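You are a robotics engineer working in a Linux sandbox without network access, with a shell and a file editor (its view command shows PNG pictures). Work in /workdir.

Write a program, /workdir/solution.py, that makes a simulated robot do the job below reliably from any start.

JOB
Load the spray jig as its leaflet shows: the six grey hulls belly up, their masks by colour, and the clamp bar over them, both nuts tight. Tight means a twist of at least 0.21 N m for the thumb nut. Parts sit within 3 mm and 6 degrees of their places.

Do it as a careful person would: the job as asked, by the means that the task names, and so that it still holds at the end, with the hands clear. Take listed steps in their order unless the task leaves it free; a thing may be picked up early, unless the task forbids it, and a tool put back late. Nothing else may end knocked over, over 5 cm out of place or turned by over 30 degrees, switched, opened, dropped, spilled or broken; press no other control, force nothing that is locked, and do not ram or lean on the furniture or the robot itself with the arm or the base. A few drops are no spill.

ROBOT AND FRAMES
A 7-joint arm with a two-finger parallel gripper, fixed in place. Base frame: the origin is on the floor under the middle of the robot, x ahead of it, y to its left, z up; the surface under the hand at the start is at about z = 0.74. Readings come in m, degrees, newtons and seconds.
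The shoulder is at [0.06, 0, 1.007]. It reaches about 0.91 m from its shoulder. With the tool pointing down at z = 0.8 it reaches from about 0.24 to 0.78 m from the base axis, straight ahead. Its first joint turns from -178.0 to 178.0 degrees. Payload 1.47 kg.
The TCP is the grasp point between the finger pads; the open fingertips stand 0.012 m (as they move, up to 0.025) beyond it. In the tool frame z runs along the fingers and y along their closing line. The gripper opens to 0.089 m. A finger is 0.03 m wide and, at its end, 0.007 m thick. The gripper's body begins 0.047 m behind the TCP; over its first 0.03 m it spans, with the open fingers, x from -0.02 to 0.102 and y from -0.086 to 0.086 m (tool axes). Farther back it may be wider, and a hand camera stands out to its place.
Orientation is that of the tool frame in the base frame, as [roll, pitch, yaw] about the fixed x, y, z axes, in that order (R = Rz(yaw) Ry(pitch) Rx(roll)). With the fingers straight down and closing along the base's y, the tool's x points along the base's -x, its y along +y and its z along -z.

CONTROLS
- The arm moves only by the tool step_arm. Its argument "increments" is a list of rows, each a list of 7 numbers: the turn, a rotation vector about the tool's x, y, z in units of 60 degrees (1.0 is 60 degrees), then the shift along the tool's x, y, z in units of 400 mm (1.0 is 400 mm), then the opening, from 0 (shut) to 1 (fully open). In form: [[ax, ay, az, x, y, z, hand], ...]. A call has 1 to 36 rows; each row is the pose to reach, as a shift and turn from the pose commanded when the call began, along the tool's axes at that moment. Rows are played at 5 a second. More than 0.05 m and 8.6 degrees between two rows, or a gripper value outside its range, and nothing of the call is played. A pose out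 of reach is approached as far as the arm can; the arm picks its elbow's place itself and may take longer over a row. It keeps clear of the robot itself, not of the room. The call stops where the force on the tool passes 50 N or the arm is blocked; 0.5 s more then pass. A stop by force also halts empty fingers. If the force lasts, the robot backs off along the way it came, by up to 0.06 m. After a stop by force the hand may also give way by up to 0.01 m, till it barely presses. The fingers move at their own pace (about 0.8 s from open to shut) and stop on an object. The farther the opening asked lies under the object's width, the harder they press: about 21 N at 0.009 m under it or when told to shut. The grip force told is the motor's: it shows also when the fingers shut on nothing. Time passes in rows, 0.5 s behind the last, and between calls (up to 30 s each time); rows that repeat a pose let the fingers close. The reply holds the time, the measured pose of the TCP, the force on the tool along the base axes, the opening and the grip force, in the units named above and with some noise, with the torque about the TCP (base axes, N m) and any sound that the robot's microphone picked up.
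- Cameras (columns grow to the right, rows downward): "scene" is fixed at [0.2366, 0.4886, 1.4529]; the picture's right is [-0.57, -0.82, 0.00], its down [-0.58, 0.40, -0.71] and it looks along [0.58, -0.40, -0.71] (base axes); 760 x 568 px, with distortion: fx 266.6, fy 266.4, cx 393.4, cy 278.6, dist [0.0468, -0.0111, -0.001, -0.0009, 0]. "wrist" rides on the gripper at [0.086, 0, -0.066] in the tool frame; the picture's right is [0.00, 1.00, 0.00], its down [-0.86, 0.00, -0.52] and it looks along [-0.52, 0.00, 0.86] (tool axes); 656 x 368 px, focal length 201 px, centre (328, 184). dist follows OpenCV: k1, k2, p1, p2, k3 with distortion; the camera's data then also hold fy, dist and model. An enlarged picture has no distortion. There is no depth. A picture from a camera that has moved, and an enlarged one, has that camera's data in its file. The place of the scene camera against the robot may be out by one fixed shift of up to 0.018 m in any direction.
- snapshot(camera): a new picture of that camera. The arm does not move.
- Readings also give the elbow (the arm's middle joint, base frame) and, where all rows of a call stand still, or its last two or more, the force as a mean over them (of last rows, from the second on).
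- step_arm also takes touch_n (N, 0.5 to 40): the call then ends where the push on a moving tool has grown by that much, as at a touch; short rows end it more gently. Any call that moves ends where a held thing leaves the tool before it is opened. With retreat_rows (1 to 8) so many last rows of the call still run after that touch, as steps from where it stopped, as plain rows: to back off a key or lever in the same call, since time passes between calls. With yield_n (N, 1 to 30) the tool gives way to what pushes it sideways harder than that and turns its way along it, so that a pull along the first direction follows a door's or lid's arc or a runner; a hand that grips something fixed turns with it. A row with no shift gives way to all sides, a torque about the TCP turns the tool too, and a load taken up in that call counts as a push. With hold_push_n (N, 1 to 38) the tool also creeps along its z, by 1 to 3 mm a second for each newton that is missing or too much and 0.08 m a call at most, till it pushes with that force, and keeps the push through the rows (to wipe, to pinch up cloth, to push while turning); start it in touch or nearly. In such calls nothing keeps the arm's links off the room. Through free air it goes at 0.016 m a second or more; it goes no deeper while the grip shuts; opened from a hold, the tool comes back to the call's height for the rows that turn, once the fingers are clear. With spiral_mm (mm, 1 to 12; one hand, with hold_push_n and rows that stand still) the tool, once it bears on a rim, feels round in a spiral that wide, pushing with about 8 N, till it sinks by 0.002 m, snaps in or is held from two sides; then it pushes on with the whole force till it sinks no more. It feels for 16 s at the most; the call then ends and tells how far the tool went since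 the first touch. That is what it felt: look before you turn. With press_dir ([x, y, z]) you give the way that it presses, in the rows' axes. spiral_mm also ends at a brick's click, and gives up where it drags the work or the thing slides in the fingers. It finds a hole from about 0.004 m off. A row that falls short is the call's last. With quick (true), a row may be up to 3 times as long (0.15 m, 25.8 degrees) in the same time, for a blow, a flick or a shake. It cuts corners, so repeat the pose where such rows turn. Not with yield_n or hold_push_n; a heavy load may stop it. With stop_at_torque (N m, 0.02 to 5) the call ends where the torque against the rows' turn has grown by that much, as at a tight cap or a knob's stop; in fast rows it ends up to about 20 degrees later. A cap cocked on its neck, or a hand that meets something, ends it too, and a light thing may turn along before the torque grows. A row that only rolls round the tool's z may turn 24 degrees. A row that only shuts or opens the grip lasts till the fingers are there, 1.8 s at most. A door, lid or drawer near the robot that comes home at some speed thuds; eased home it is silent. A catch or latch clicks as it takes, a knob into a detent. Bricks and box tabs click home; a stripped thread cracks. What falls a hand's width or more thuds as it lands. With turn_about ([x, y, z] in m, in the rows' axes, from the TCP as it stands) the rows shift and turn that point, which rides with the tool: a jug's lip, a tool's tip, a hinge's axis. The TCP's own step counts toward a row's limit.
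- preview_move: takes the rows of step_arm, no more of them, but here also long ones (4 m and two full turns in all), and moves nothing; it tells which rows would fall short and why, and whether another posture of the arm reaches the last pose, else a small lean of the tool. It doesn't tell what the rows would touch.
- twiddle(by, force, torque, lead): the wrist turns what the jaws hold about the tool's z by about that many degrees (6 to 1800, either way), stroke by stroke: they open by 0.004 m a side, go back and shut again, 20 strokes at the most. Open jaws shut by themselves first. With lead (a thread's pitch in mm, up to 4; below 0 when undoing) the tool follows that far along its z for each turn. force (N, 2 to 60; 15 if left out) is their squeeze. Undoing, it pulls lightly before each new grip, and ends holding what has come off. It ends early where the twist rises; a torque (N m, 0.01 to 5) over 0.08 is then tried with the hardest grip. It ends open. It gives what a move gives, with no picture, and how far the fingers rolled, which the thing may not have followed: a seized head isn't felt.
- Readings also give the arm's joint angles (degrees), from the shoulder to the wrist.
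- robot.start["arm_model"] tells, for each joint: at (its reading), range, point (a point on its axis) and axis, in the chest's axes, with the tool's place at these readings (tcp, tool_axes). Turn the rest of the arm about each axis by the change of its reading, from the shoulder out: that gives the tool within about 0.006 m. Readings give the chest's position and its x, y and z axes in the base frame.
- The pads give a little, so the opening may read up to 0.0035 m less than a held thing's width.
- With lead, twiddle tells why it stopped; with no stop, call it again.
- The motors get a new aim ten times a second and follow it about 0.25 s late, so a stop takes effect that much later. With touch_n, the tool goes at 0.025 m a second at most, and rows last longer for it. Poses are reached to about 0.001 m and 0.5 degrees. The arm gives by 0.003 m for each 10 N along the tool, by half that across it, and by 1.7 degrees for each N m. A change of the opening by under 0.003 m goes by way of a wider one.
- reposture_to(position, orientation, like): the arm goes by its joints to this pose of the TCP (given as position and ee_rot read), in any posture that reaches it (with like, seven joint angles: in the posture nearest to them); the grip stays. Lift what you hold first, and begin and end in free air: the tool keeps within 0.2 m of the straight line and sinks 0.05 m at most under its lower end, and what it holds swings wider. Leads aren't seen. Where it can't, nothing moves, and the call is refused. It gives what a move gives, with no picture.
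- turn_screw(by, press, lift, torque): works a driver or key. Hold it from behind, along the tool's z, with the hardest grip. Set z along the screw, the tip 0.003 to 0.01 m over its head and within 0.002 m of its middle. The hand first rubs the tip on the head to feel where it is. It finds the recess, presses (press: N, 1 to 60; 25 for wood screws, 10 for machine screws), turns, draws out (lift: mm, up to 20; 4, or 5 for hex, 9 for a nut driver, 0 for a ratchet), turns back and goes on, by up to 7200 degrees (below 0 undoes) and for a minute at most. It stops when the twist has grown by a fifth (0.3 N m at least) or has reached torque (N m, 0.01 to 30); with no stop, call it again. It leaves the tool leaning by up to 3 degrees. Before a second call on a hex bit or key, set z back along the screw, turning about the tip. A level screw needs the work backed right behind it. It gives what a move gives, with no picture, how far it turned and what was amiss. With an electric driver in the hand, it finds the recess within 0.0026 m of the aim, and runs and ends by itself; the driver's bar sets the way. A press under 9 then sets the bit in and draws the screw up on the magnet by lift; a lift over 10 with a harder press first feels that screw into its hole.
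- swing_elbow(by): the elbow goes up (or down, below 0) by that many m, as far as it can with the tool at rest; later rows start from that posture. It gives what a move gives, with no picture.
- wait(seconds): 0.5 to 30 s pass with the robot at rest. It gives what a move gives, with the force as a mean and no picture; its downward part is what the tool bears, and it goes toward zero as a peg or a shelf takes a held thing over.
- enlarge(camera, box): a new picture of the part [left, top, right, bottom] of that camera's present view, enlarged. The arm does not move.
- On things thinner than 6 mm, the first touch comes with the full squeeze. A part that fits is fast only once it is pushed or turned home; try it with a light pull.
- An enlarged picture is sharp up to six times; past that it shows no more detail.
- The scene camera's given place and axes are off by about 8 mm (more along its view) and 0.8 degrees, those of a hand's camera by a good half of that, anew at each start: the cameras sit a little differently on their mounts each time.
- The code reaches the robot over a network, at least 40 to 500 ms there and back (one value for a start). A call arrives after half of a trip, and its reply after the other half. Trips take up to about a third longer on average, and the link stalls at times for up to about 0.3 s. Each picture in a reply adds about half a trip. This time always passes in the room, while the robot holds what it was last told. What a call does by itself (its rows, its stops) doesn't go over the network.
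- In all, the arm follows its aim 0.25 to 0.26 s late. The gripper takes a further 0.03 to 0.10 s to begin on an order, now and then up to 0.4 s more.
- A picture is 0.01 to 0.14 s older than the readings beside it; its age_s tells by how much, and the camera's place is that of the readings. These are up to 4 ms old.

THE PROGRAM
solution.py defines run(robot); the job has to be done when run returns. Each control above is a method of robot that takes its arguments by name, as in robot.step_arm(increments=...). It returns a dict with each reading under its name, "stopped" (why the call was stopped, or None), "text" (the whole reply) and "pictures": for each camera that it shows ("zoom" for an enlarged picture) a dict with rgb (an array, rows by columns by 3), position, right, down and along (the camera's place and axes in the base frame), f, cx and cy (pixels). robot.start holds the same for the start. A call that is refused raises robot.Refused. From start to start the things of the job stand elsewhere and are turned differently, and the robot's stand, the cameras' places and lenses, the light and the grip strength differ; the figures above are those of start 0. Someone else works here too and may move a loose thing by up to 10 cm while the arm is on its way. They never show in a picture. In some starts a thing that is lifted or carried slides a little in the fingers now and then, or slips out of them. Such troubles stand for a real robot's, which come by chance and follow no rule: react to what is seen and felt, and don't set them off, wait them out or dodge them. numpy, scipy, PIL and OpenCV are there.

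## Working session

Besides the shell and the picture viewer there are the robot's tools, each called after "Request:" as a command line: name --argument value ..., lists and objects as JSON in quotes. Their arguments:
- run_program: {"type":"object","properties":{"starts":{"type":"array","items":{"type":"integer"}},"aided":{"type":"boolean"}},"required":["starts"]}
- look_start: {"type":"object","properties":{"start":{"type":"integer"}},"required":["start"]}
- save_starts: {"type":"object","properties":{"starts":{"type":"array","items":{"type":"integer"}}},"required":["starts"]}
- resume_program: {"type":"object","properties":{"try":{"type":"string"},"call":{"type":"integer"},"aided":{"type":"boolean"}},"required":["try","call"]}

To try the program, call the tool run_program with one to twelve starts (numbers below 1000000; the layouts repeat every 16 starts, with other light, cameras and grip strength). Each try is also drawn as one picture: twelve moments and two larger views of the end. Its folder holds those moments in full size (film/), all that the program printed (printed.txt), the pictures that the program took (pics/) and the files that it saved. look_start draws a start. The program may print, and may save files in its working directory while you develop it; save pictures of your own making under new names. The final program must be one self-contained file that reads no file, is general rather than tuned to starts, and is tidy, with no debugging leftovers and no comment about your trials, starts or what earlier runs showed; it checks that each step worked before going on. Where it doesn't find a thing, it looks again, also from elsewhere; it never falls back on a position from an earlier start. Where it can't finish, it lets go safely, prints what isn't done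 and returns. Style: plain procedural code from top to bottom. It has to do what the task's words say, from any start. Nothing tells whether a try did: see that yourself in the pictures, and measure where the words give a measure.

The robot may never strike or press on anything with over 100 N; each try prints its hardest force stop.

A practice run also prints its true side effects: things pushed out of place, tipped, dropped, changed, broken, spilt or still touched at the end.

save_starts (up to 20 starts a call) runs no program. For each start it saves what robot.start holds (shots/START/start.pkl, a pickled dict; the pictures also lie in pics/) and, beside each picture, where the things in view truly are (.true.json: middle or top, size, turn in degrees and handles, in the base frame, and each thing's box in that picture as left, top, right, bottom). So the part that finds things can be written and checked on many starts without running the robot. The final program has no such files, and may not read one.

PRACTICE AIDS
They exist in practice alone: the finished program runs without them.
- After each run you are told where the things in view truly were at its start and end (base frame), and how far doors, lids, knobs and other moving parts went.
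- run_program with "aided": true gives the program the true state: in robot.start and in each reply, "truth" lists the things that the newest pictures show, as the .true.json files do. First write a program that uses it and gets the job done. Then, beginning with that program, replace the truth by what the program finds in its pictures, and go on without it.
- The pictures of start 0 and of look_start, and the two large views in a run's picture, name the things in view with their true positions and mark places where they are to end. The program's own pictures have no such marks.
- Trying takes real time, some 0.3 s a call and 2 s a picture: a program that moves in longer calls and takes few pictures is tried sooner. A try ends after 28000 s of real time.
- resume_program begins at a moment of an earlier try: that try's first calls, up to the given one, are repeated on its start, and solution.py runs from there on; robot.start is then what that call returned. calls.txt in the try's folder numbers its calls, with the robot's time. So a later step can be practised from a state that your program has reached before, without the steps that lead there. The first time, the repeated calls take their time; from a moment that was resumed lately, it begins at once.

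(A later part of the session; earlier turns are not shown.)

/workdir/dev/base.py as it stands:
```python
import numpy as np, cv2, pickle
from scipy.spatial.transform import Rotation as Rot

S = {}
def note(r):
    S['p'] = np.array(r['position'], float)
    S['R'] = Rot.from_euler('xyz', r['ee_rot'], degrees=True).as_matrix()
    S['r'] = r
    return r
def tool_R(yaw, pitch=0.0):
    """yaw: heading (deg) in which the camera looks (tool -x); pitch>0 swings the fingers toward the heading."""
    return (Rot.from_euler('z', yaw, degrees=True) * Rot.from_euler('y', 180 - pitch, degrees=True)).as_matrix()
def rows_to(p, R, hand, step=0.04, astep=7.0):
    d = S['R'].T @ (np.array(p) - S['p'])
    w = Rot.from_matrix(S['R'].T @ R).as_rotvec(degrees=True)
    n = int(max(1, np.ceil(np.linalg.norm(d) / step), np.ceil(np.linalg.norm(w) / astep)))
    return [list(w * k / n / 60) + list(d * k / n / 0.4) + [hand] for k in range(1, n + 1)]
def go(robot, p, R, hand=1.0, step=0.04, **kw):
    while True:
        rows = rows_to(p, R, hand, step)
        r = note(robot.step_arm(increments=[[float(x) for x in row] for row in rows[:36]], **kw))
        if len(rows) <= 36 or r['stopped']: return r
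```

View /workdir/v.png

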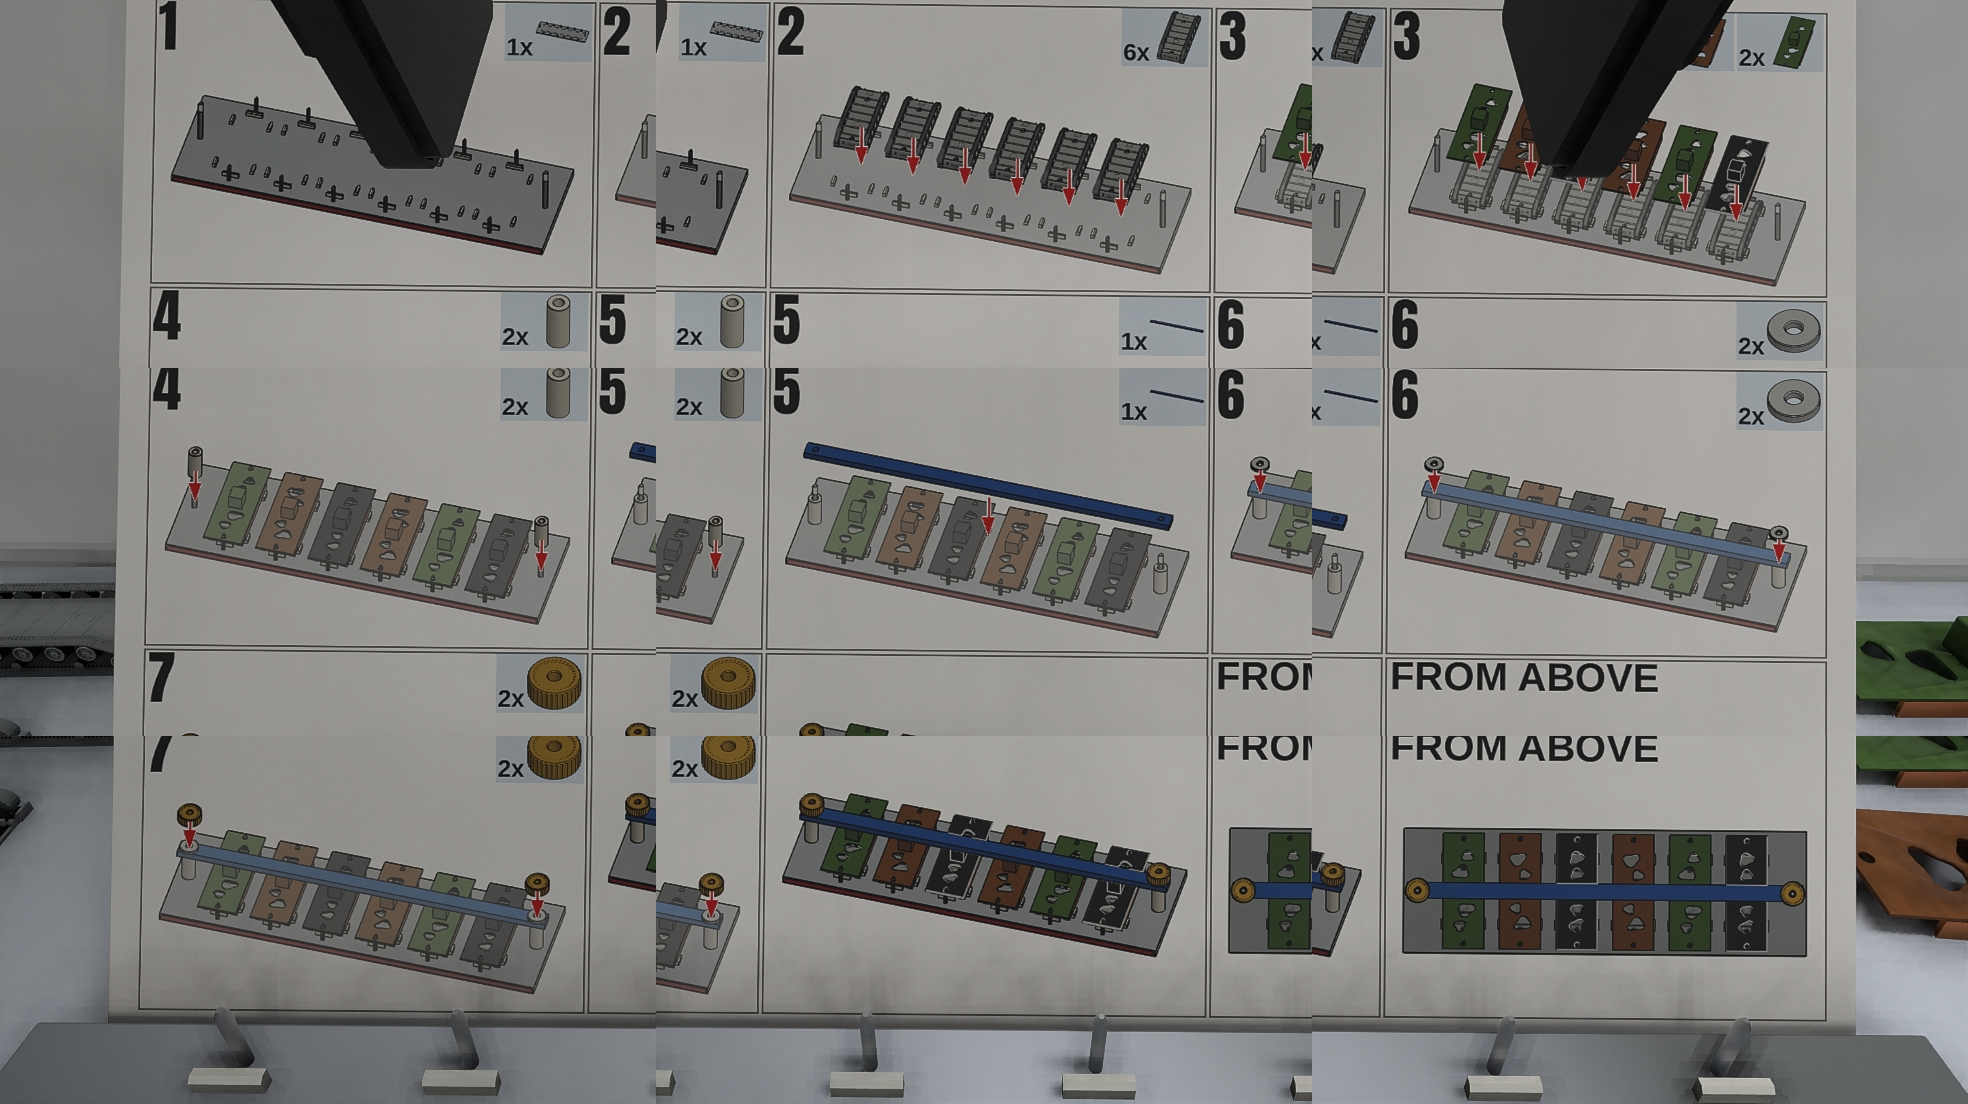

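```bash
cd /workdir; cat >> dev/base.py <<'EOF'
def project(pic, X):
    d = np.asarray(X, float) - pic['position']
    z = d @ pic['along']
    return np.stack([pic['cx'] + pic['f'] * (d @ pic['right']) / z, pic['cy'] + pic['f'] * (d @ pic['down']) / z], -1)
def wrist_model():
    R = S['R']
    return dict(position=S['p'] + R @ np.array([0.086, 0, -0.066]), right=R @ np.array([0, 1., 0]), down=R @ np.array([-0.8555, 0, -0.5179]), along=R @ np.array([-0.5179, 0, 0.8555]), f=201.3, cx=328, cy=184)
def zoom_at(robot, X, times=6.0):
    u, v = project(wrist_model(), X)
    w, h = 328 / times, 184 / times
    u = np.clip(u, w, 656 - w); v = np.clip(v, h, 368 - h)
    return robot.enlarge(camera='wrist', box=[int(round(x)) for x in (u - w, v - h, u + w, v + h)])
def save(name, r, cam='zoom', flip=False):
    im = r['pictures'][cam]['rgb']
    pickle.dump(r['pictures'][cam], open(name + '.pkl', 'wb'))
    if flip: im = im[::-1, ::-1]
    cv2.imwrite(name + '.png', np.ascontiguousarray(im[:, :, ::-1]))
EOF
cat dev/base.py > solution.py; cat >> solution.py <<'EOF'

def run(robot):
    note(robot.start)
    j = [t for t in robot.start['truth'] if t['name']=='spray jig'][0]
    c = np.array(j['centre']); h = j['yaw']+90
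    Rj = Rot.from_euler('z', h, degrees=True).as_matrix()
    def P(a, b, z): return np.array([c[0], c[1], 0]) + Rj @ np.array([a, b, z])
    r = go(robot, P(-0.05, 0, 1.05), tool_R(h, 0), 1.0)
    r = go(robot, P(0.07, 0, 1.0), tool_R(h, 30), 1.0)
    r = robot.snapshot(camera='wrist'); save('leaf', r, 'wrist', True)
    for n,(x,y) in dict(p9=(195,70),p9b=(255,70),p2=(300,215),p2b=(350,215),p8=(330,70)).items():
        r = robot.enlarge(camera='wrist', box=[x-55,y-31,x+55,y+31]); save(n, r, flip=True)
    r = go(robot, P(-0.05, 0, 1.0), tool_R(h, 0), 1.0)
    r = go(robot, P(-0.0, 0, 0.87), tool_R(h, 0), 1.0)
    print(r['text'])
    r = robot.snapshot(camera='wrist'); save('jig', r, 'wrist', True)
    for n,X in dict(j0=P(-0.05,0.03,0.75),j1=P(0.05,0.03,0.75),j2=P(0,0.21,0.78),j3=P(-0.05,0.17,0.75),j4=P(-0.107,0.21,0.76),w=np.array([0.313, 0.033, 0.755])).items():
        save(n, zoom_at(robot, X, 5), flip=True)
    r = go(robot, P(-0.08, 0, 0.88), tool_R(h, 0), 1.0)
    r = robot.snapshot(camera='wrist'); save('tray', r, 'wrist', True)
    for n,X in dict(t0=[0.313, 0.02, 0.755],t1=[0.27, -0.025, 0.758],t2=[0.313, -0.07, 0.755],t3=[0.27,0.07,0.75],t4=[0.33,-0.15,0.76]).items():
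        save(n, zoom_at(robot, np.array(X), 5), flip=True)
    r = go(robot, [0.52,0.33,0.87], tool_R(h, 0), 1.0)
    r = robot.snapshot(camera='wrist'); save('hulls', r, 'wrist', True)
    for n,X in dict(h0=[0.466, 0.328, 0.749],h1=[0.387, 0.341, 0.749],h2=[0.535, 0.329, 0.749],h3=[0.607, 0.361, 0.749],h4=[0.685, 0.346, 0.749]).items():
        save(n, zoom_at(robot, np.array(X), 4), flip=True)
    r = go(robot, [0.42,0.33,0.95], tool_R(h, 0), 1.0)
    r = go(robot, [0.42,-0.32,0.95], tool_R(h, 0), 1.0)
    r = go(robot, [0.45,-0.32,0.88], tool_R(h, 0), 1.0)
    r = robot.snapshot(camera='wrist'); save('masks', r, 'wrist', True)
    for n,X in dict(m0=[0.299, -0.28, 0.754],m1=[0.369, -0.327, 0.754],m2=[0.46, -0.325, 0.754],m3=[0.524, -0.334, 0.754],m4=[0.602, -0.304, 0.754]).items():
        save(n, zoom_at(robot, np.array(X), 4), flip=True)
EOF
cat > dev/mont.py <<'EOF'
import sys, cv2, numpy as np
# mont.py cols scale files...
cols=int(sys.argv[1]); sc=float(sys.argv[2]); fs=sys.argv[3:]
ims=[cv2.imread(f) for f in fs]
h=max(i.shape[0] for i in ims); w=max(i.shape[1] for i in ims)
out=[]
for f,i in zip(fs,ims):
    o=np.zeros((h,w,3),np.uint8); o[:i.shape[0],:i.shape[1]]=i
    o=cv2.resize(o,None,fx=sc,fy=sc,interpolation=cv2.INTER_AREA if sc<1 else cv2.INTER_CUBIC)
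    cv2.putText(o,'/'.join(f.split('/')[-2:])[-34:-4],(3,12),0,0.4,(0,255,255),1); out.append(o)
while len(out)%cols: out.append(np.zeros_like(out[0]))
cv2.imwrite('/workdir/v.png',np.vstack([np.hstack(out[i:i+cols]) for i in range(0,len(out),cols)]))
EOF
```

```text
(no output)
```

Request:
run_program --starts '[1]' --aided true

```text
start 1: the program ran to its end; ended at 28 s after 40 calls; force stops 0; side effects: none; picture: runs/004_start1/film.png
truly, at the start (base frame, m): spray jig middle [0.473, 0.01, 0.775], turned -90.0 degrees; primed hull middle [0.31, 0.326, 0.749], turned -99.0 degrees; primed hull middle [0.387, 0.341, 0.749], turned -105.0 degrees; primed hull middle [0.466, 0.328, 0.749], turned -91.0 degrees; primed hull middle [0.535, 0.329, 0.749], turned -79.0 degrees; primed hull middle [0.607, 0.361, 0.749], turned -84.0 degrees; primed hull middle [0.685, 0.346, 0.749], turned 92.0 degrees; spray mask middle [0.46, -0.325, 0.754], turned 91.0 degrees; spray mask middle [0.299, -0.28, 0.754], turned -91.0 degrees; spray mask middle [0.369, -0.327, 0.754], turned -85.0 degrees; spray mask middle [0.602, -0.304, 0.754], turned -94.0 degrees; spray mask middle [0.674, -0.337, 0.754], turned -90.0 degrees; spray mask middle [0.524, -0.334, 0.754], turned -89.0 degrees; clamp bar middle [0.367, 0.009, 0.758], turned -89.0 degrees; spacer sleeve middle [0.266, -0.025, 0.758], turned -41.0 degrees; thick washer middle [0.313, 0.033, 0.755], turned 91.0 degrees
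truly, at the end (base frame, m): spray jig middle [0.473, 0.01, 0.775], turned -90.0 degrees; primed hull middle [0.31, 0.326, 0.749], turned -99.0 degrees; primed hull middle [0.387, 0.341, 0.749], turned -105.0 degrees; spray mask middle [0.46, -0.325, 0.754], turned 91.0 degrees; spray mask middle [0.299, -0.28, 0.754], turned -91.0 degrees; spray mask middle [0.369, -0.327, 0.754], turned -85.0 degrees; spray mask middle [0.602, -0.304, 0.754], turned -94.0 degrees; spray mask middle [0.674, -0.337, 0.754], turned -90.0 degrees; spray mask middle [0.524, -0.334, 0.754], turned -89.0 degrees; clamp bar middle [0.367, 0.009, 0.758], turned -89.0 degrees; spacer sleeve middle [0.339, -0.145, 0.764], turned 172.0 degrees; thumb nut middle [0.316, -0.073, 0.752], turned 91.0 degrees; boxed tank middle [0.447, -0.58, 0.761], turned 2.0 degrees; boxed tank middle [0.3, -0.58, 0.761], turned -2.0 degrees; parts board middle [0.339, 0.008, 0.747], turned -89.0 degrees; boxed tank middle [0.447, -0.675, 0.761], turned -3.0 degrees
t: 9.8
position: [0.4715, 0.0101, 0.8705]
ee_rot: [179.9, -0.4, -179.9]
ft_force: [1.1, -0.1, -0.2]
torque: [0.03, -0.01, -0.02]
width: 0.0887
finger_force: 0.0
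joint angles: [86.6, -23.2, -82.9, 135.7, -29.7, 51.7, -156.1]
elbow: [0.1078, -0.11, 1.2801]
joints allow a turn about the tool's z of: [350.0, -40.0]
chest position: [-0.0001, -0.0, 1.0071]
chest axes: [[1.0, 0.0, 0.0], [0.0, 1.0, 0.0], [0.0, 0.0, 1.0]]
```

```bash
cd /workdir/runs/004_start1; python3 ../../dev/mont.py 3 1 p9.png p9b.png p2.png p2b.png jig.png j0.png j1.png j2.png j3.png; cp ../../v.png ../../v1.png;  python3 ../../dev/mont.py 3 1 j4.png w.png tray.png t0.png t1.png t2.png t3.png t4.png;  cp ../../v.png ../../v2.png; python3 ../../dev/mont.py 3 1 hulls.png h?.png masks.png m?.png
```

```text
(no output)
```

View /workdir/v1.png

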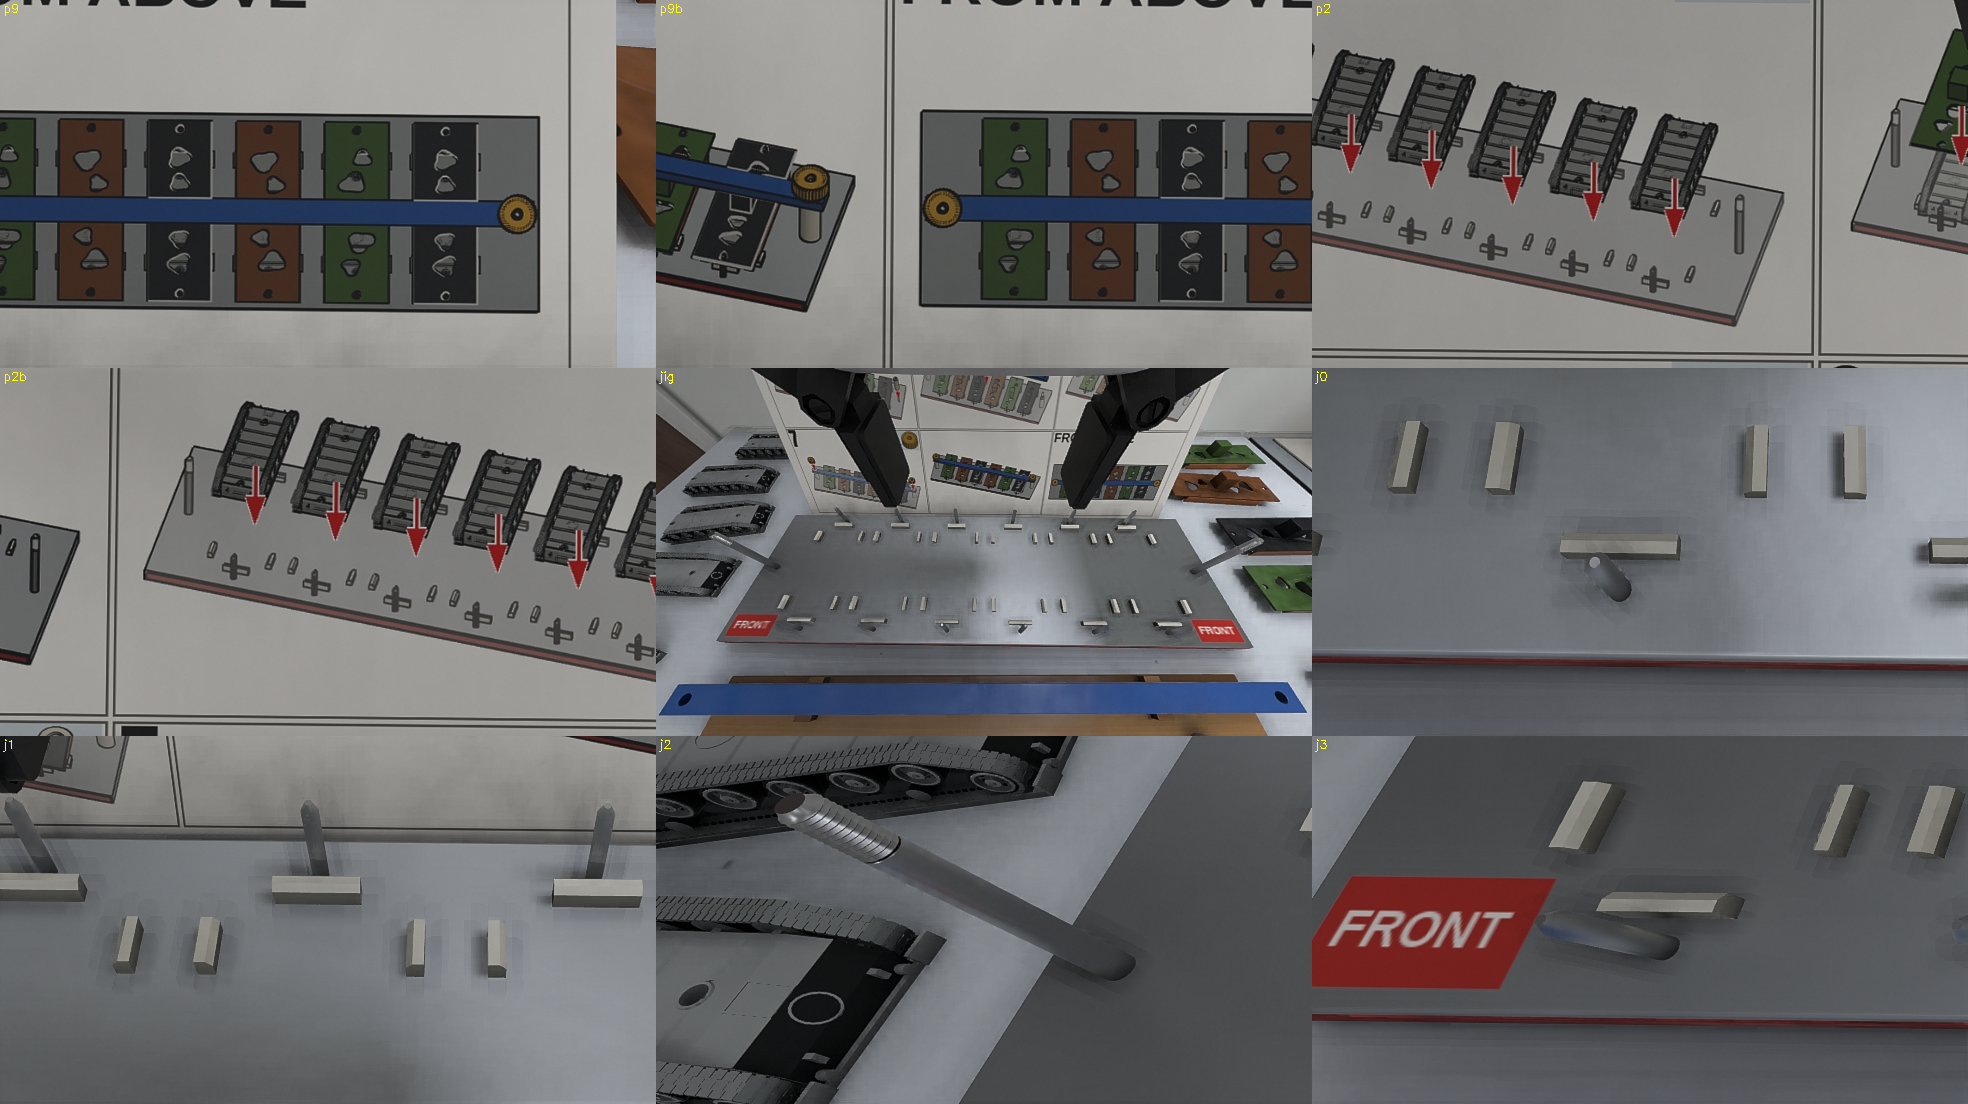

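View /workdir/v2.png

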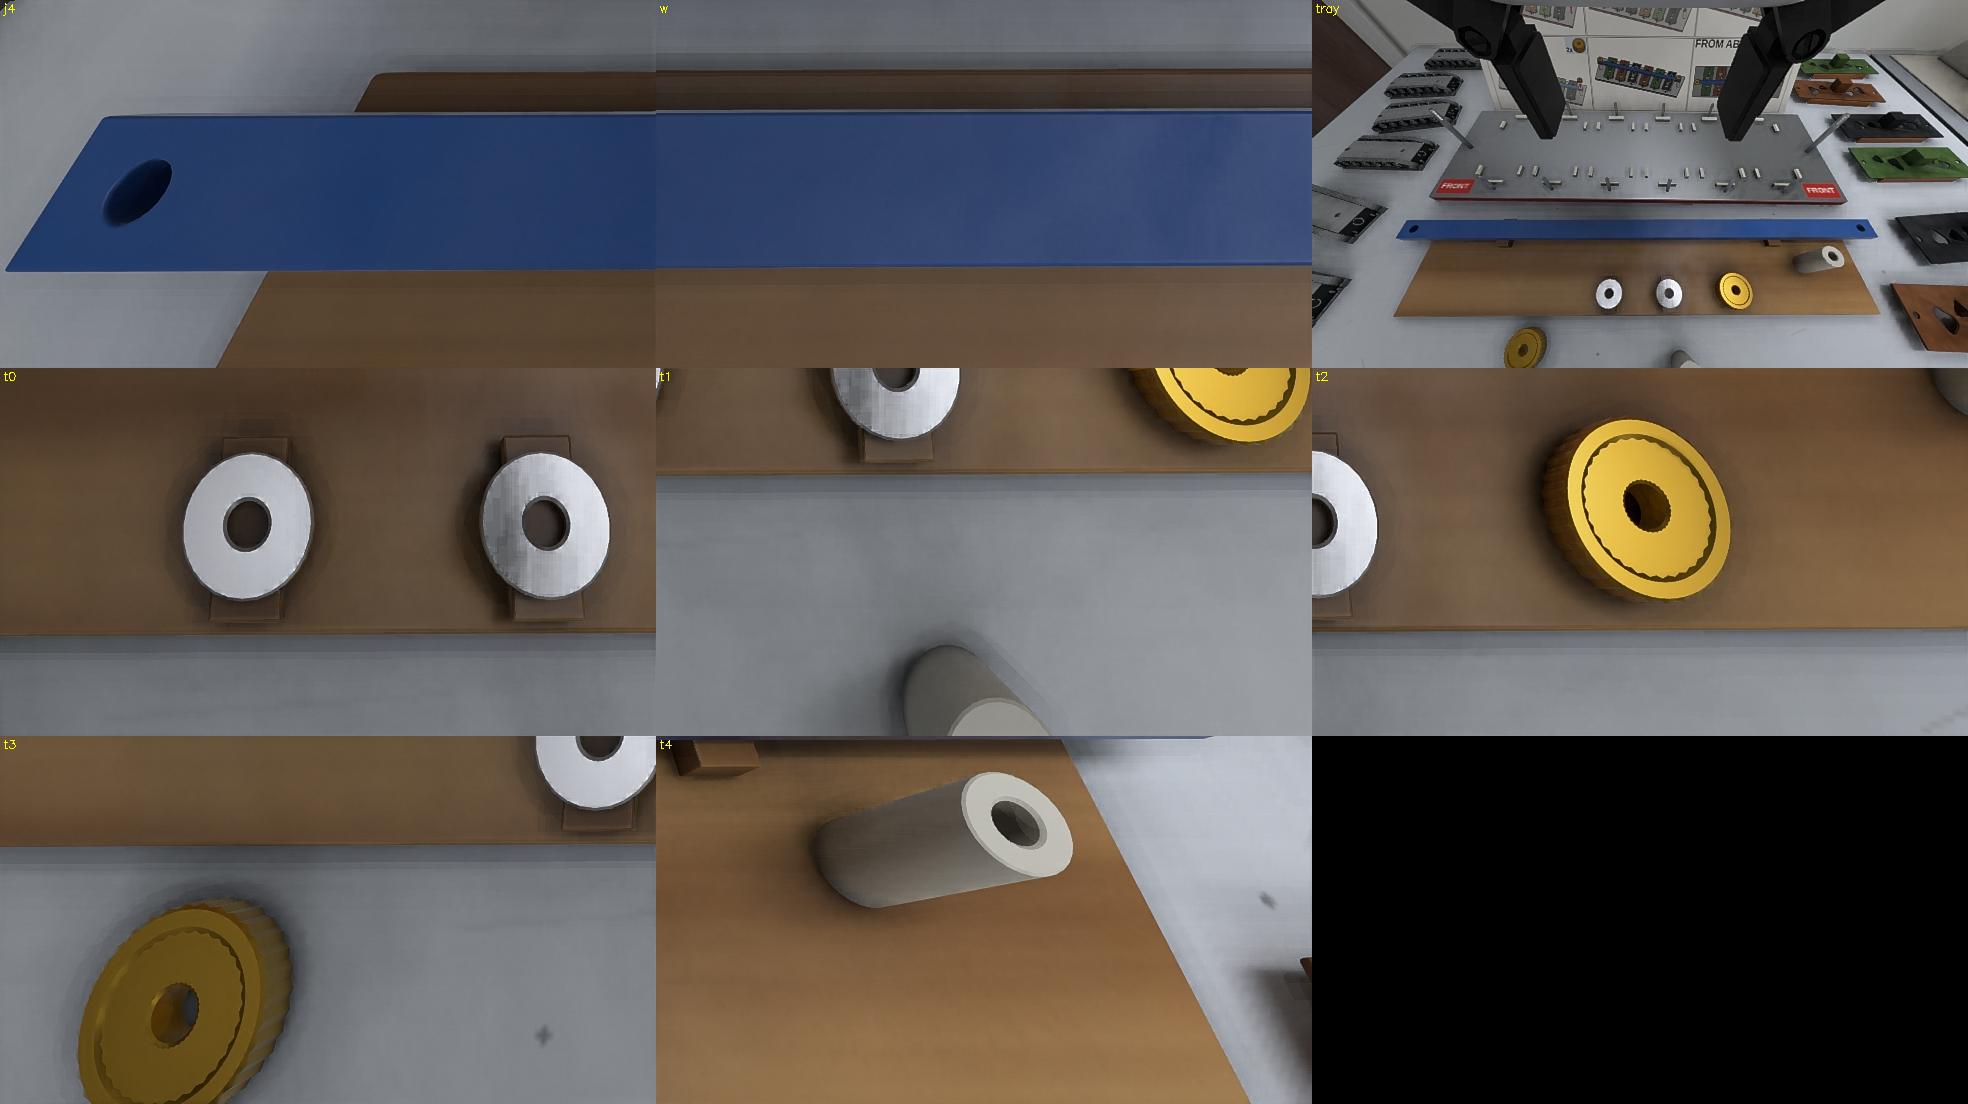

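View /workdir/v.png

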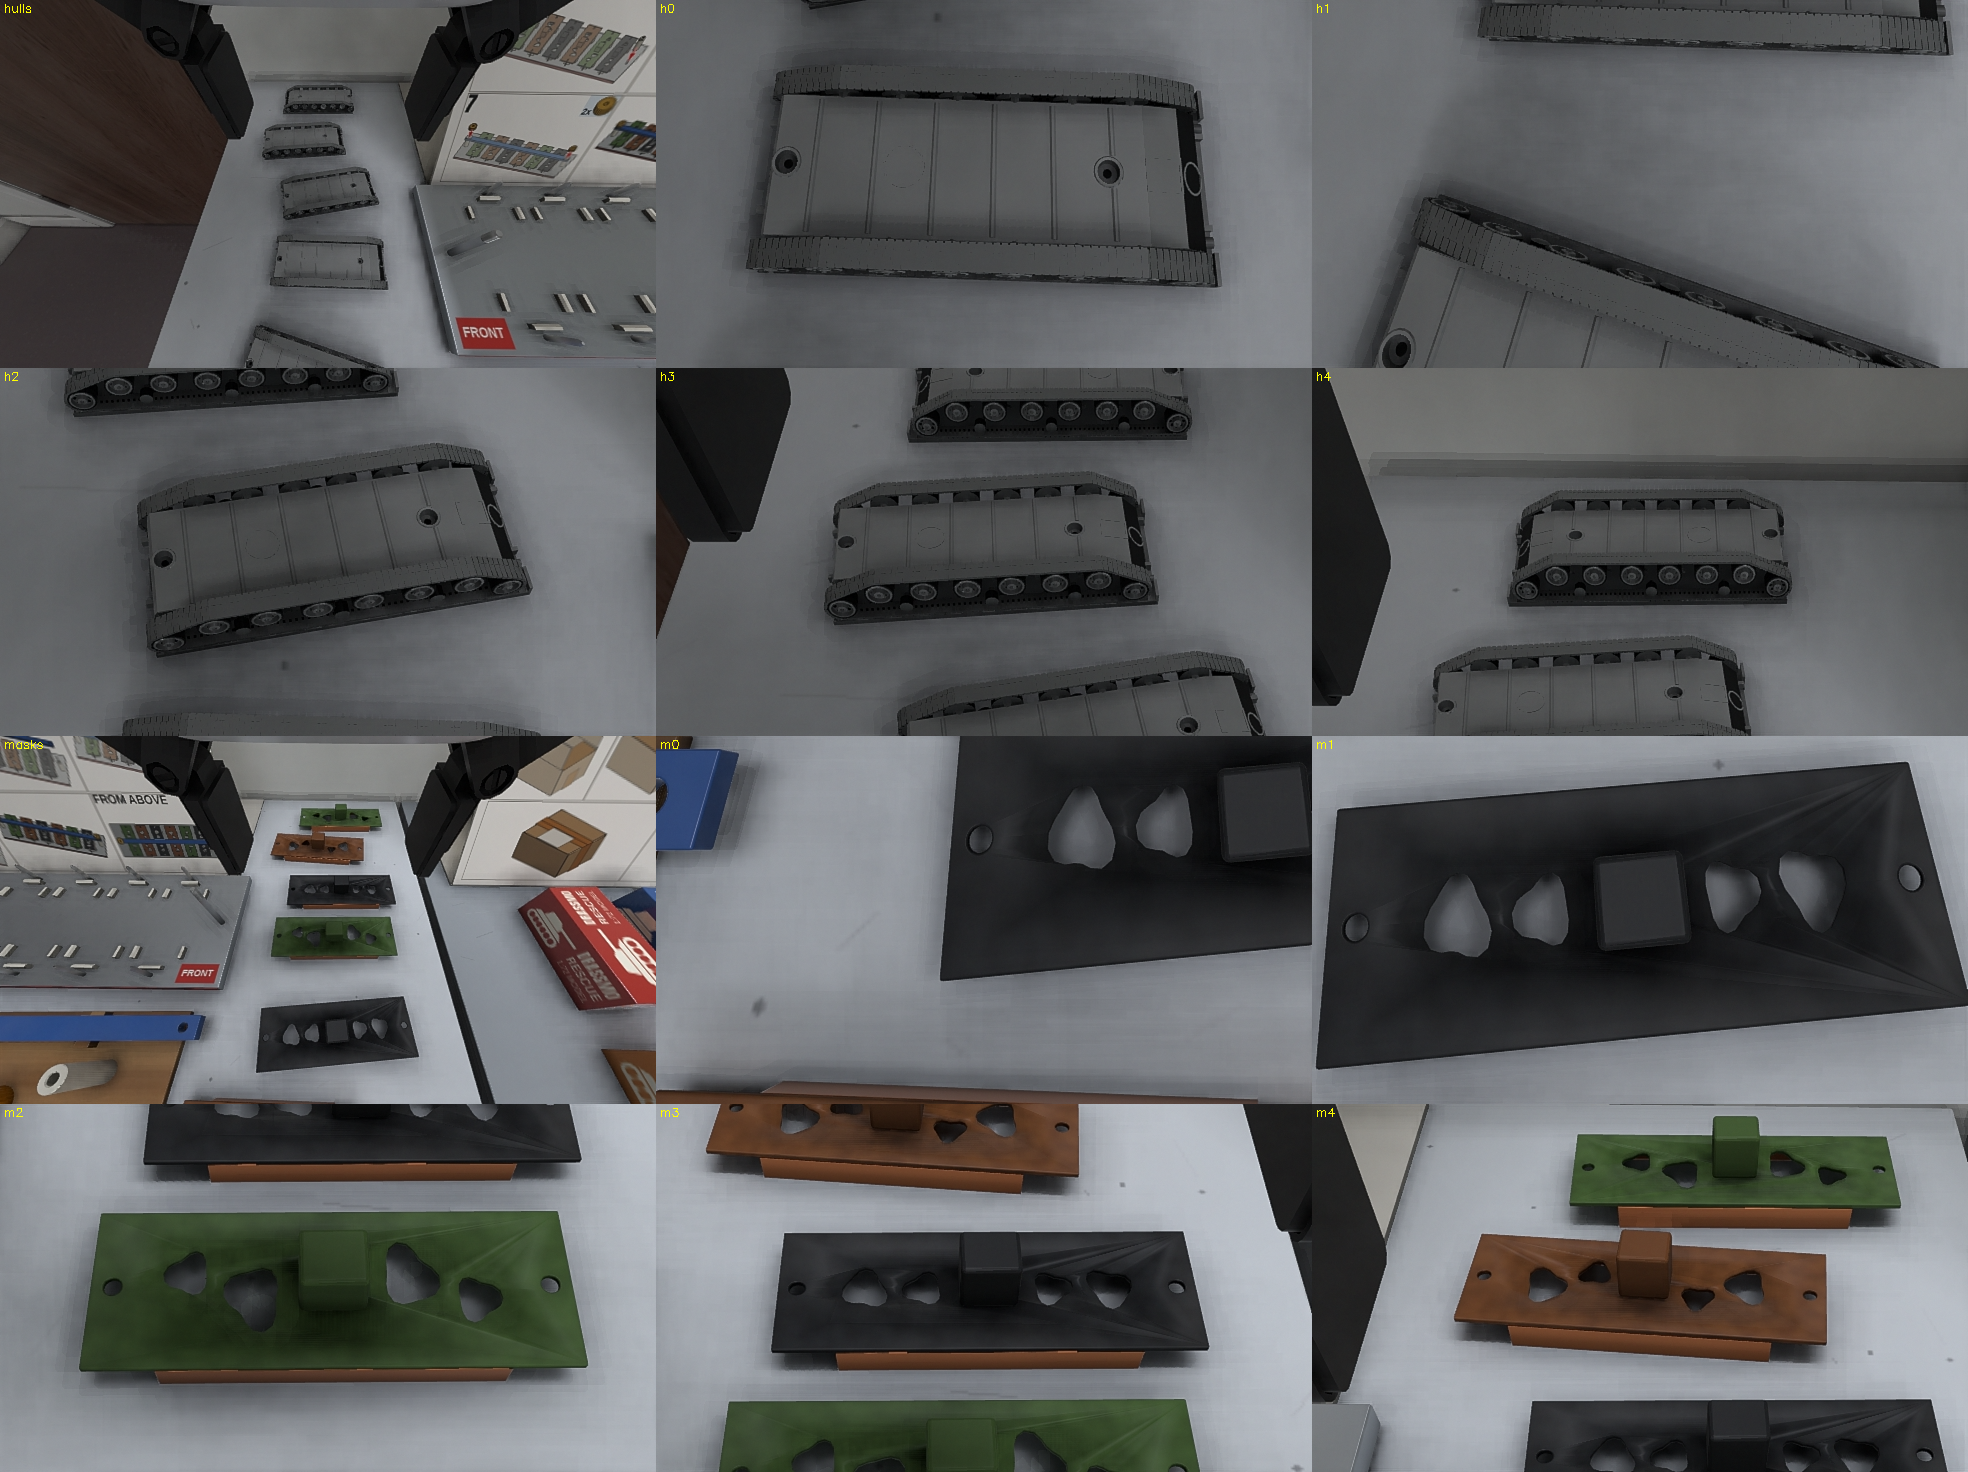

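```bash
cd /workdir; cat > dev/base.py <<'EOF'
import numpy as np, cv2, pickle
from scipy.spatial.transform import Rotation as Rot

S = {}
SH = np.array([0.06, 0.0])
def note(r):
    S['p'] = np.array(r['position'], float)
    S['R'] = Rot.from_euler('xyz', r['ee_rot'], degrees=True).as_matrix()
    S['r'] = r
    return r
def wrap(a): return (a + 180) % 360 - 180
def Rz(a): return Rot.from_euler('z', a, degrees=True).as_matrix()
def tool_R(yaw, pitch=0.0):
    """yaw: heading of tool x (camera side). pitch>0 swings the fingers toward tool x (camera looks more straight down)."""
    return (Rot.from_euler('z', yaw, degrees=True) * Rot.from_euler('x', 180, degrees=True) * Rot.from_euler('y', pitch, degrees=True)).as_matrix()
def azim(p): return np.degrees(np.arctan2(p[1] - SH[1], p[0] - SH[0]))
def yaw_now():
    y = S['R'][:, 1]
    a = np.degrees(np.arctan2(y[1], y[0])) + 90
    est = azim(S['p']) - S['r']['joint angles'][6]
    return est + wrap(a - est)
def go(robot, p, yaw, pitch=0.0, hand=1.0, step=0.04, **kw):
    p = np.array(p, float)
    y0 = yaw_now(); y1 = azim(p) + wrap(yaw - azim(p))
    T0 = Rot.from_matrix(Rz(-y0) @ S['R']); T1 = Rot.from_matrix(tool_R(0, pitch))
    w = (T0.inv() * T1).as_rotvec()
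    n = int(max(1, np.ceil(np.linalg.norm(p - S['p']) / step), np.ceil(np.hypot(np.degrees(np.linalg.norm(w)), y1 - y0) / 7.5)))
    poses = [(S['p'] + (p - S['p']) * k / n, Rz(y0 + (y1 - y0) * k / n) @ (T0 * Rot.from_rotvec(w * k / n)).as_matrix()) for k in range(1, n + 1)]
    for i in range(0, n, 20):
        rows = [[float(x) for x in list(Rot.from_matrix(S['R'].T @ R).as_rotvec(degrees=True) / 60) + list(S['R'].T @ (q - S['p']) / 0.4) + [hand]] for q, R in poses[i:i + 20]]
        r = note(robot.step_arm(increments=rows, **kw))
        if r['stopped']: print('stopped', r['stopped']); break
    return r
def project(pic, X):
    d = np.asarray(X, float) - pic['position']
    z = d @ pic['along']
    return np.stack([pic['cx'] + pic['f'] * (d @ pic['right']) / z, pic['cy'] + pic['f'] * (d @ pic['down']) / z], -1)
def wrist_model():
    R = S['R']
    return dict(position=S['p'] + R @ np.array([0.086, 0, -0.066]), right=R @ np.array([0, 1., 0]), down=R @ np.array([-0.8555, 0, -0.5179]), along=R @ np.array([-0.5179, 0, 0.8555]), f=201.3, cx=328, cy=184)
def zoom_at(robot, X, times=6.0):
    u, v = project(wrist_model(), X)
    w, h = 328 / times, 184 / times
    u = np.clip(u, w, 656 - w); v = np.clip(v, h, 368 - h)
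    return robot.enlarge(camera='wrist', box=[int(round(x)) for x in (u - w, v - h, u + w, v + h)])
def save(name, r, cam='zoom', flip=False):
    im = r['pictures'][cam]['rgb']
    d = dict(r['pictures'][cam]); d['reading'] = {k: v for k, v in S['r'].items() if k not in ('pictures',)}; d['own'] = {k: v for k, v in r.items() if k not in ('pictures',)}
    pickle.dump(d, open(name + '.pkl', 'wb'))
    if flip: im = im[::-1, ::-1]
    cv2.imwrite(name + '.png', np.ascontiguousarray(im[:, :, ::-1]))
EOF
cat dev/base.py > solution.py; cat >> solution.py <<'EOF'

def run(robot):
    note(robot.start)
    j = [t for t in robot.start['truth'] if t['name']=='spray jig'][0]
    c = np.array(j['centre']); h = j['yaw']
    def P(a, b, z): return np.array([c[0], c[1], 0]) + Rz(h) @ np.array([a, b, z])
    go(robot, P(0, -0.12, 1.05), h - 90)
    views = [((0,-0.03,0.95), -90, 0), ((0.1,-0.05,0.92), -45, 0), ((0.2,-0.06,0.95), 0, 0), ((0.1,-0.08,0.92), 45, 0), ((0,-0.09,0.92), 90, 0),((0,-0.06,0.93), 90, 25), ((-0.1,-0.08,0.92), 135, 0), ((-0.2,-0.06,0.95), 180, 0), ((-0.1,-0.03,0.9), -135, 20), ((0.0,-0.05,0.9), -100, -20)]
    for i,(p,y,t) in enumerate(views):
        r = go(robot, P(*p), h + y, t)
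        print(i, P(*p).round(4), r['position'], r['ee_rot'], r['joint angles'])
        r = go(robot, P(*p), h + y, t)
        print(i, P(*p).round(4), r['position'], r['ee_rot'], r['joint angles'])
        note(robot.wait(seconds=0.5)); r = S['r']
        print(i, P(*p).round(4), r['position'], r['ee_rot'], r['joint angles'])
        save(f'c{i}w', robot.snapshot(camera='wrist'), 'wrist')
        save(f'c{i}a', zoom_at(robot, P(-0.2,-0.05,0.748), 4))
        save(f'c{i}b', zoom_at(robot, P(0.2,-0.05,0.748), 4))
        save(f'c{i}c', zoom_at(robot, P(0.0,0,0.748), 2))
    save('s0', robot.enlarge(camera='scene', box=[230,100,460,270]))
EOF
```

```text
(no output)
```

Request:
run_program --starts '[1]' --aided true

```text
start 1: the program ran to its end; ended at 64 s after 74 calls; force stops 0; side effects: none; picture: runs/005_start1/film.png
truly, at the start (base frame, m): spray jig middle [0.473, 0.01, 0.775], turned -90.0 degrees; primed hull middle [0.31, 0.326, 0.749], turned -99.0 degrees; primed hull middle [0.387, 0.341, 0.749], turned -105.0 degrees; primed hull middle [0.466, 0.328, 0.749], turned -91.0 degrees; primed hull middle [0.535, 0.329, 0.749], turned -79.0 degrees; primed hull middle [0.607, 0.361, 0.749], turned -84.0 degrees; primed hull middle [0.685, 0.346, 0.749], turned 92.0 degrees; spray mask middle [0.46, -0.325, 0.754], turned 91.0 degrees; spray mask middle [0.299, -0.28, 0.754], turned -91.0 degrees; spray mask middle [0.369, -0.327, 0.754], turned -85.0 degrees; spray mask middle [0.602, -0.304, 0.754], turned -94.0 degrees; spray mask middle [0.674, -0.337, 0.754], turned -90.0 degrees; spray mask middle [0.524, -0.334, 0.754], turned -89.0 degrees; clamp bar middle [0.367, 0.009, 0.758], turned -89.0 degrees; spacer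 sleeve middle [0.266, -0.025, 0.758], turned -41.0 degrees; thick washer middle [0.313, 0.033, 0.755], turned 91.0 degrees
truly, at the end (base frame, m): spray jig middle [0.473, 0.01, 0.775], turned -90.0 degrees; primed hull middle [0.31, 0.326, 0.749], turned -99.0 degrees; primed hull middle [0.387, 0.341, 0.749], turned -105.0 degrees; primed hull middle [0.466, 0.328, 0.749], turned -91.0 degrees; primed hull middle [0.535, 0.329, 0.749], turned -79.0 degrees; primed hull middle [0.607, 0.361, 0.749], turned -84.0 degrees; primed hull middle [0.685, 0.346, 0.749], turned 92.0 degrees; spray mask middle [0.46, -0.325, 0.754], turned 91.0 degrees; spray mask middle [0.299, -0.28, 0.754], turned -91.0 degrees; spray mask middle [0.369, -0.327, 0.754], turned -85.0 degrees; spray mask middle [0.602, -0.304, 0.754], turned -94.0 degrees; spray mask middle [0.674, -0.337, 0.754], turned -90.0 degrees; spray mask middle [0.524, -0.334, 0.754], turned -89.0 degrees; clamp bar middle [0.367, 0.009, 0.758], turned -89.0 degrees; spacer sleeve middle [0.266, -0.025, 0.758], turned -41.0 degrees; thick washer middle [0.313, 0.033, 0.755], turned 91.0 degrees
0.1898, 0.9501] [-180.0, 0.1, -90.1] [10.0, -14.7, -36.0, 132.2, -9.8, 60.2, 69.9]
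3 [ 0.393 -0.09   0.92 ] [0.3927, -0.0914, 0.9205] [-179.8, 0.0, -45.0] [19.9, -25.4, -33.5, 145.5, -16.2, 57.1, 43.0]
3 [ 0.393 -0.09   0.92 ] [0.393, -0.0898, 0.9202] [179.7, 0.0, -45.2] [19.9, -25.1, -33.1, 145.4, -16.2, 57.2, 43.6]
3 [ 0.393 -0.09   0.92 ] [0.393, -0.0895, 0.9201] [179.8, 0.0, -45.2] [20.0, -25.1, -33.0, 145.4, -16.2, 57.2, 43.6]
4 [0.383 0.01  0.92 ] [0.3826, 0.0102, 0.9217] [-180.0, 0.1, 0.1] [34.2, -30.1, -30.5, 149.0, -17.3, 58.8, 16.2]
4 [0.383 0.01  0.92 ] [0.3828, 0.0104, 0.9198] [-179.9, 0.0, 0.1] [34.2, -29.9, -30.6, 149.3, -17.3, 58.3, 16.2]
4 [0.383 0.01  0.92 ] [0.3829, 0.0104, 0.9199] [-179.9, 0.0, 0.1] [34.2, -30.0, -30.6, 149.3, -17.3, 58.3, 16.2]
5 [0.413 0.01  0.93 ] [0.4131, 0.0083, 0.9305] [179.9, -25.1, 0.2] [23.5, -40.5, -25.5, 164.1, -32.4, 31.5, 24.4]
5 [0.413 0.01  0.93 ] [0.4127, 0.0107, 0.9298] [179.9, -25.1, 0.1] [23.6, -40.4, -25.2, 164.2, -32.3, 31.4, 24.9]
5 [0.413 0.01  0.93 ] [0.4127, 0.0106, 0.9297] [179.9, -25.0, 0.1] [23.6, -40.3, -25.2, 164.2, -32.3, 31.4, 24.8]
6 [0.393 0.11  0.92 ] [0.3948, 0.1096, 0.9198] [179.9, -0.1, 44.7] [54.9, -23.9, -34.9, 144.3, -16.2, 56.6, -13.3]
6 [0.393 0.11  0.92 ] [0.3926, 0.111, 0.9195] [-179.7, -0.1, 45.1] [55.0, -24.1, -34.9, 144.5, -15.8, 56.7, -13.7]
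6 [0.393 0.11  0.92 ] [0.3931, 0.1109, 0.9199] [-179.8, -0.1, 45.0] [55.0, -24.0, -34.8, 144.4, -15.9, 56.7, -13.6]
7 [0.413 0.21  0.95 ] [0.4109, 0.2093, 0.95] [179.8, -0.1, 90.0] [68.9, -13.3, -36.0, 131.1, -9.0, 59.8, -51.9]
7 [0.413 0.21  0.95 ] [0.4133, 0.2111, 0.9492] [-179.8, 0.3, 89.9] [69.0, -12.0, -36.2, 130.2, -8.4, 60.1, -52.3]
7 [0.413 0.21  0.95 ] [0.4133, 0.211, 0.949] [-179.9, 0.3, 89.9] [69.0, -12.0, -36.2, 130.3, -8.4, 60.1, -52.3]
8 [0.443 0.11  0.9  ] [0.4439, 0.1093, 0.9003] [180.0, -20.3, 135.3] [83.0, 3.1, -76.2, 126.8, 20.3, 67.0, -139.2]
8 [0.443 0.11  0.9  ] [0.4427, 0.1102, 0.8998] [180.0, -19.8, 134.7] [84.0, 0.5, -76.3, 127.8, 17.8, 65.4, -136.4]
8 [0.443 0.11  0.9  ] [0.4426, 0.1102, 0.8996] [180.0, -19.8, 134.7] [84.0, 0.6, -76.3, 127.8, 17.9, 65.4, -136.5]
9 [0.423 0.01  0.9  ] [0.4225, 0.0102, 0.9011] [-179.9, 20.0, 170.3] [49.3, -39.4, -48.3, 158.0, -53.8, 42.0, -128.0]
9 [0.423 0.01  0.9  ] [0.4233, 0.0098, 0.9003] [-179.9, 20.0, 169.9] [49.3, -39.0, -48.4, 157.9, -54.0, 41.7, -127.5]
9 [0.423 0.01  0.9  ] [0.4232, 0.0098, 0.9003] [-179.9, 20.0, 169.9] [49.3, -39.0, -48.4, 157.9, -54.0, 41.7, -127.5]
```

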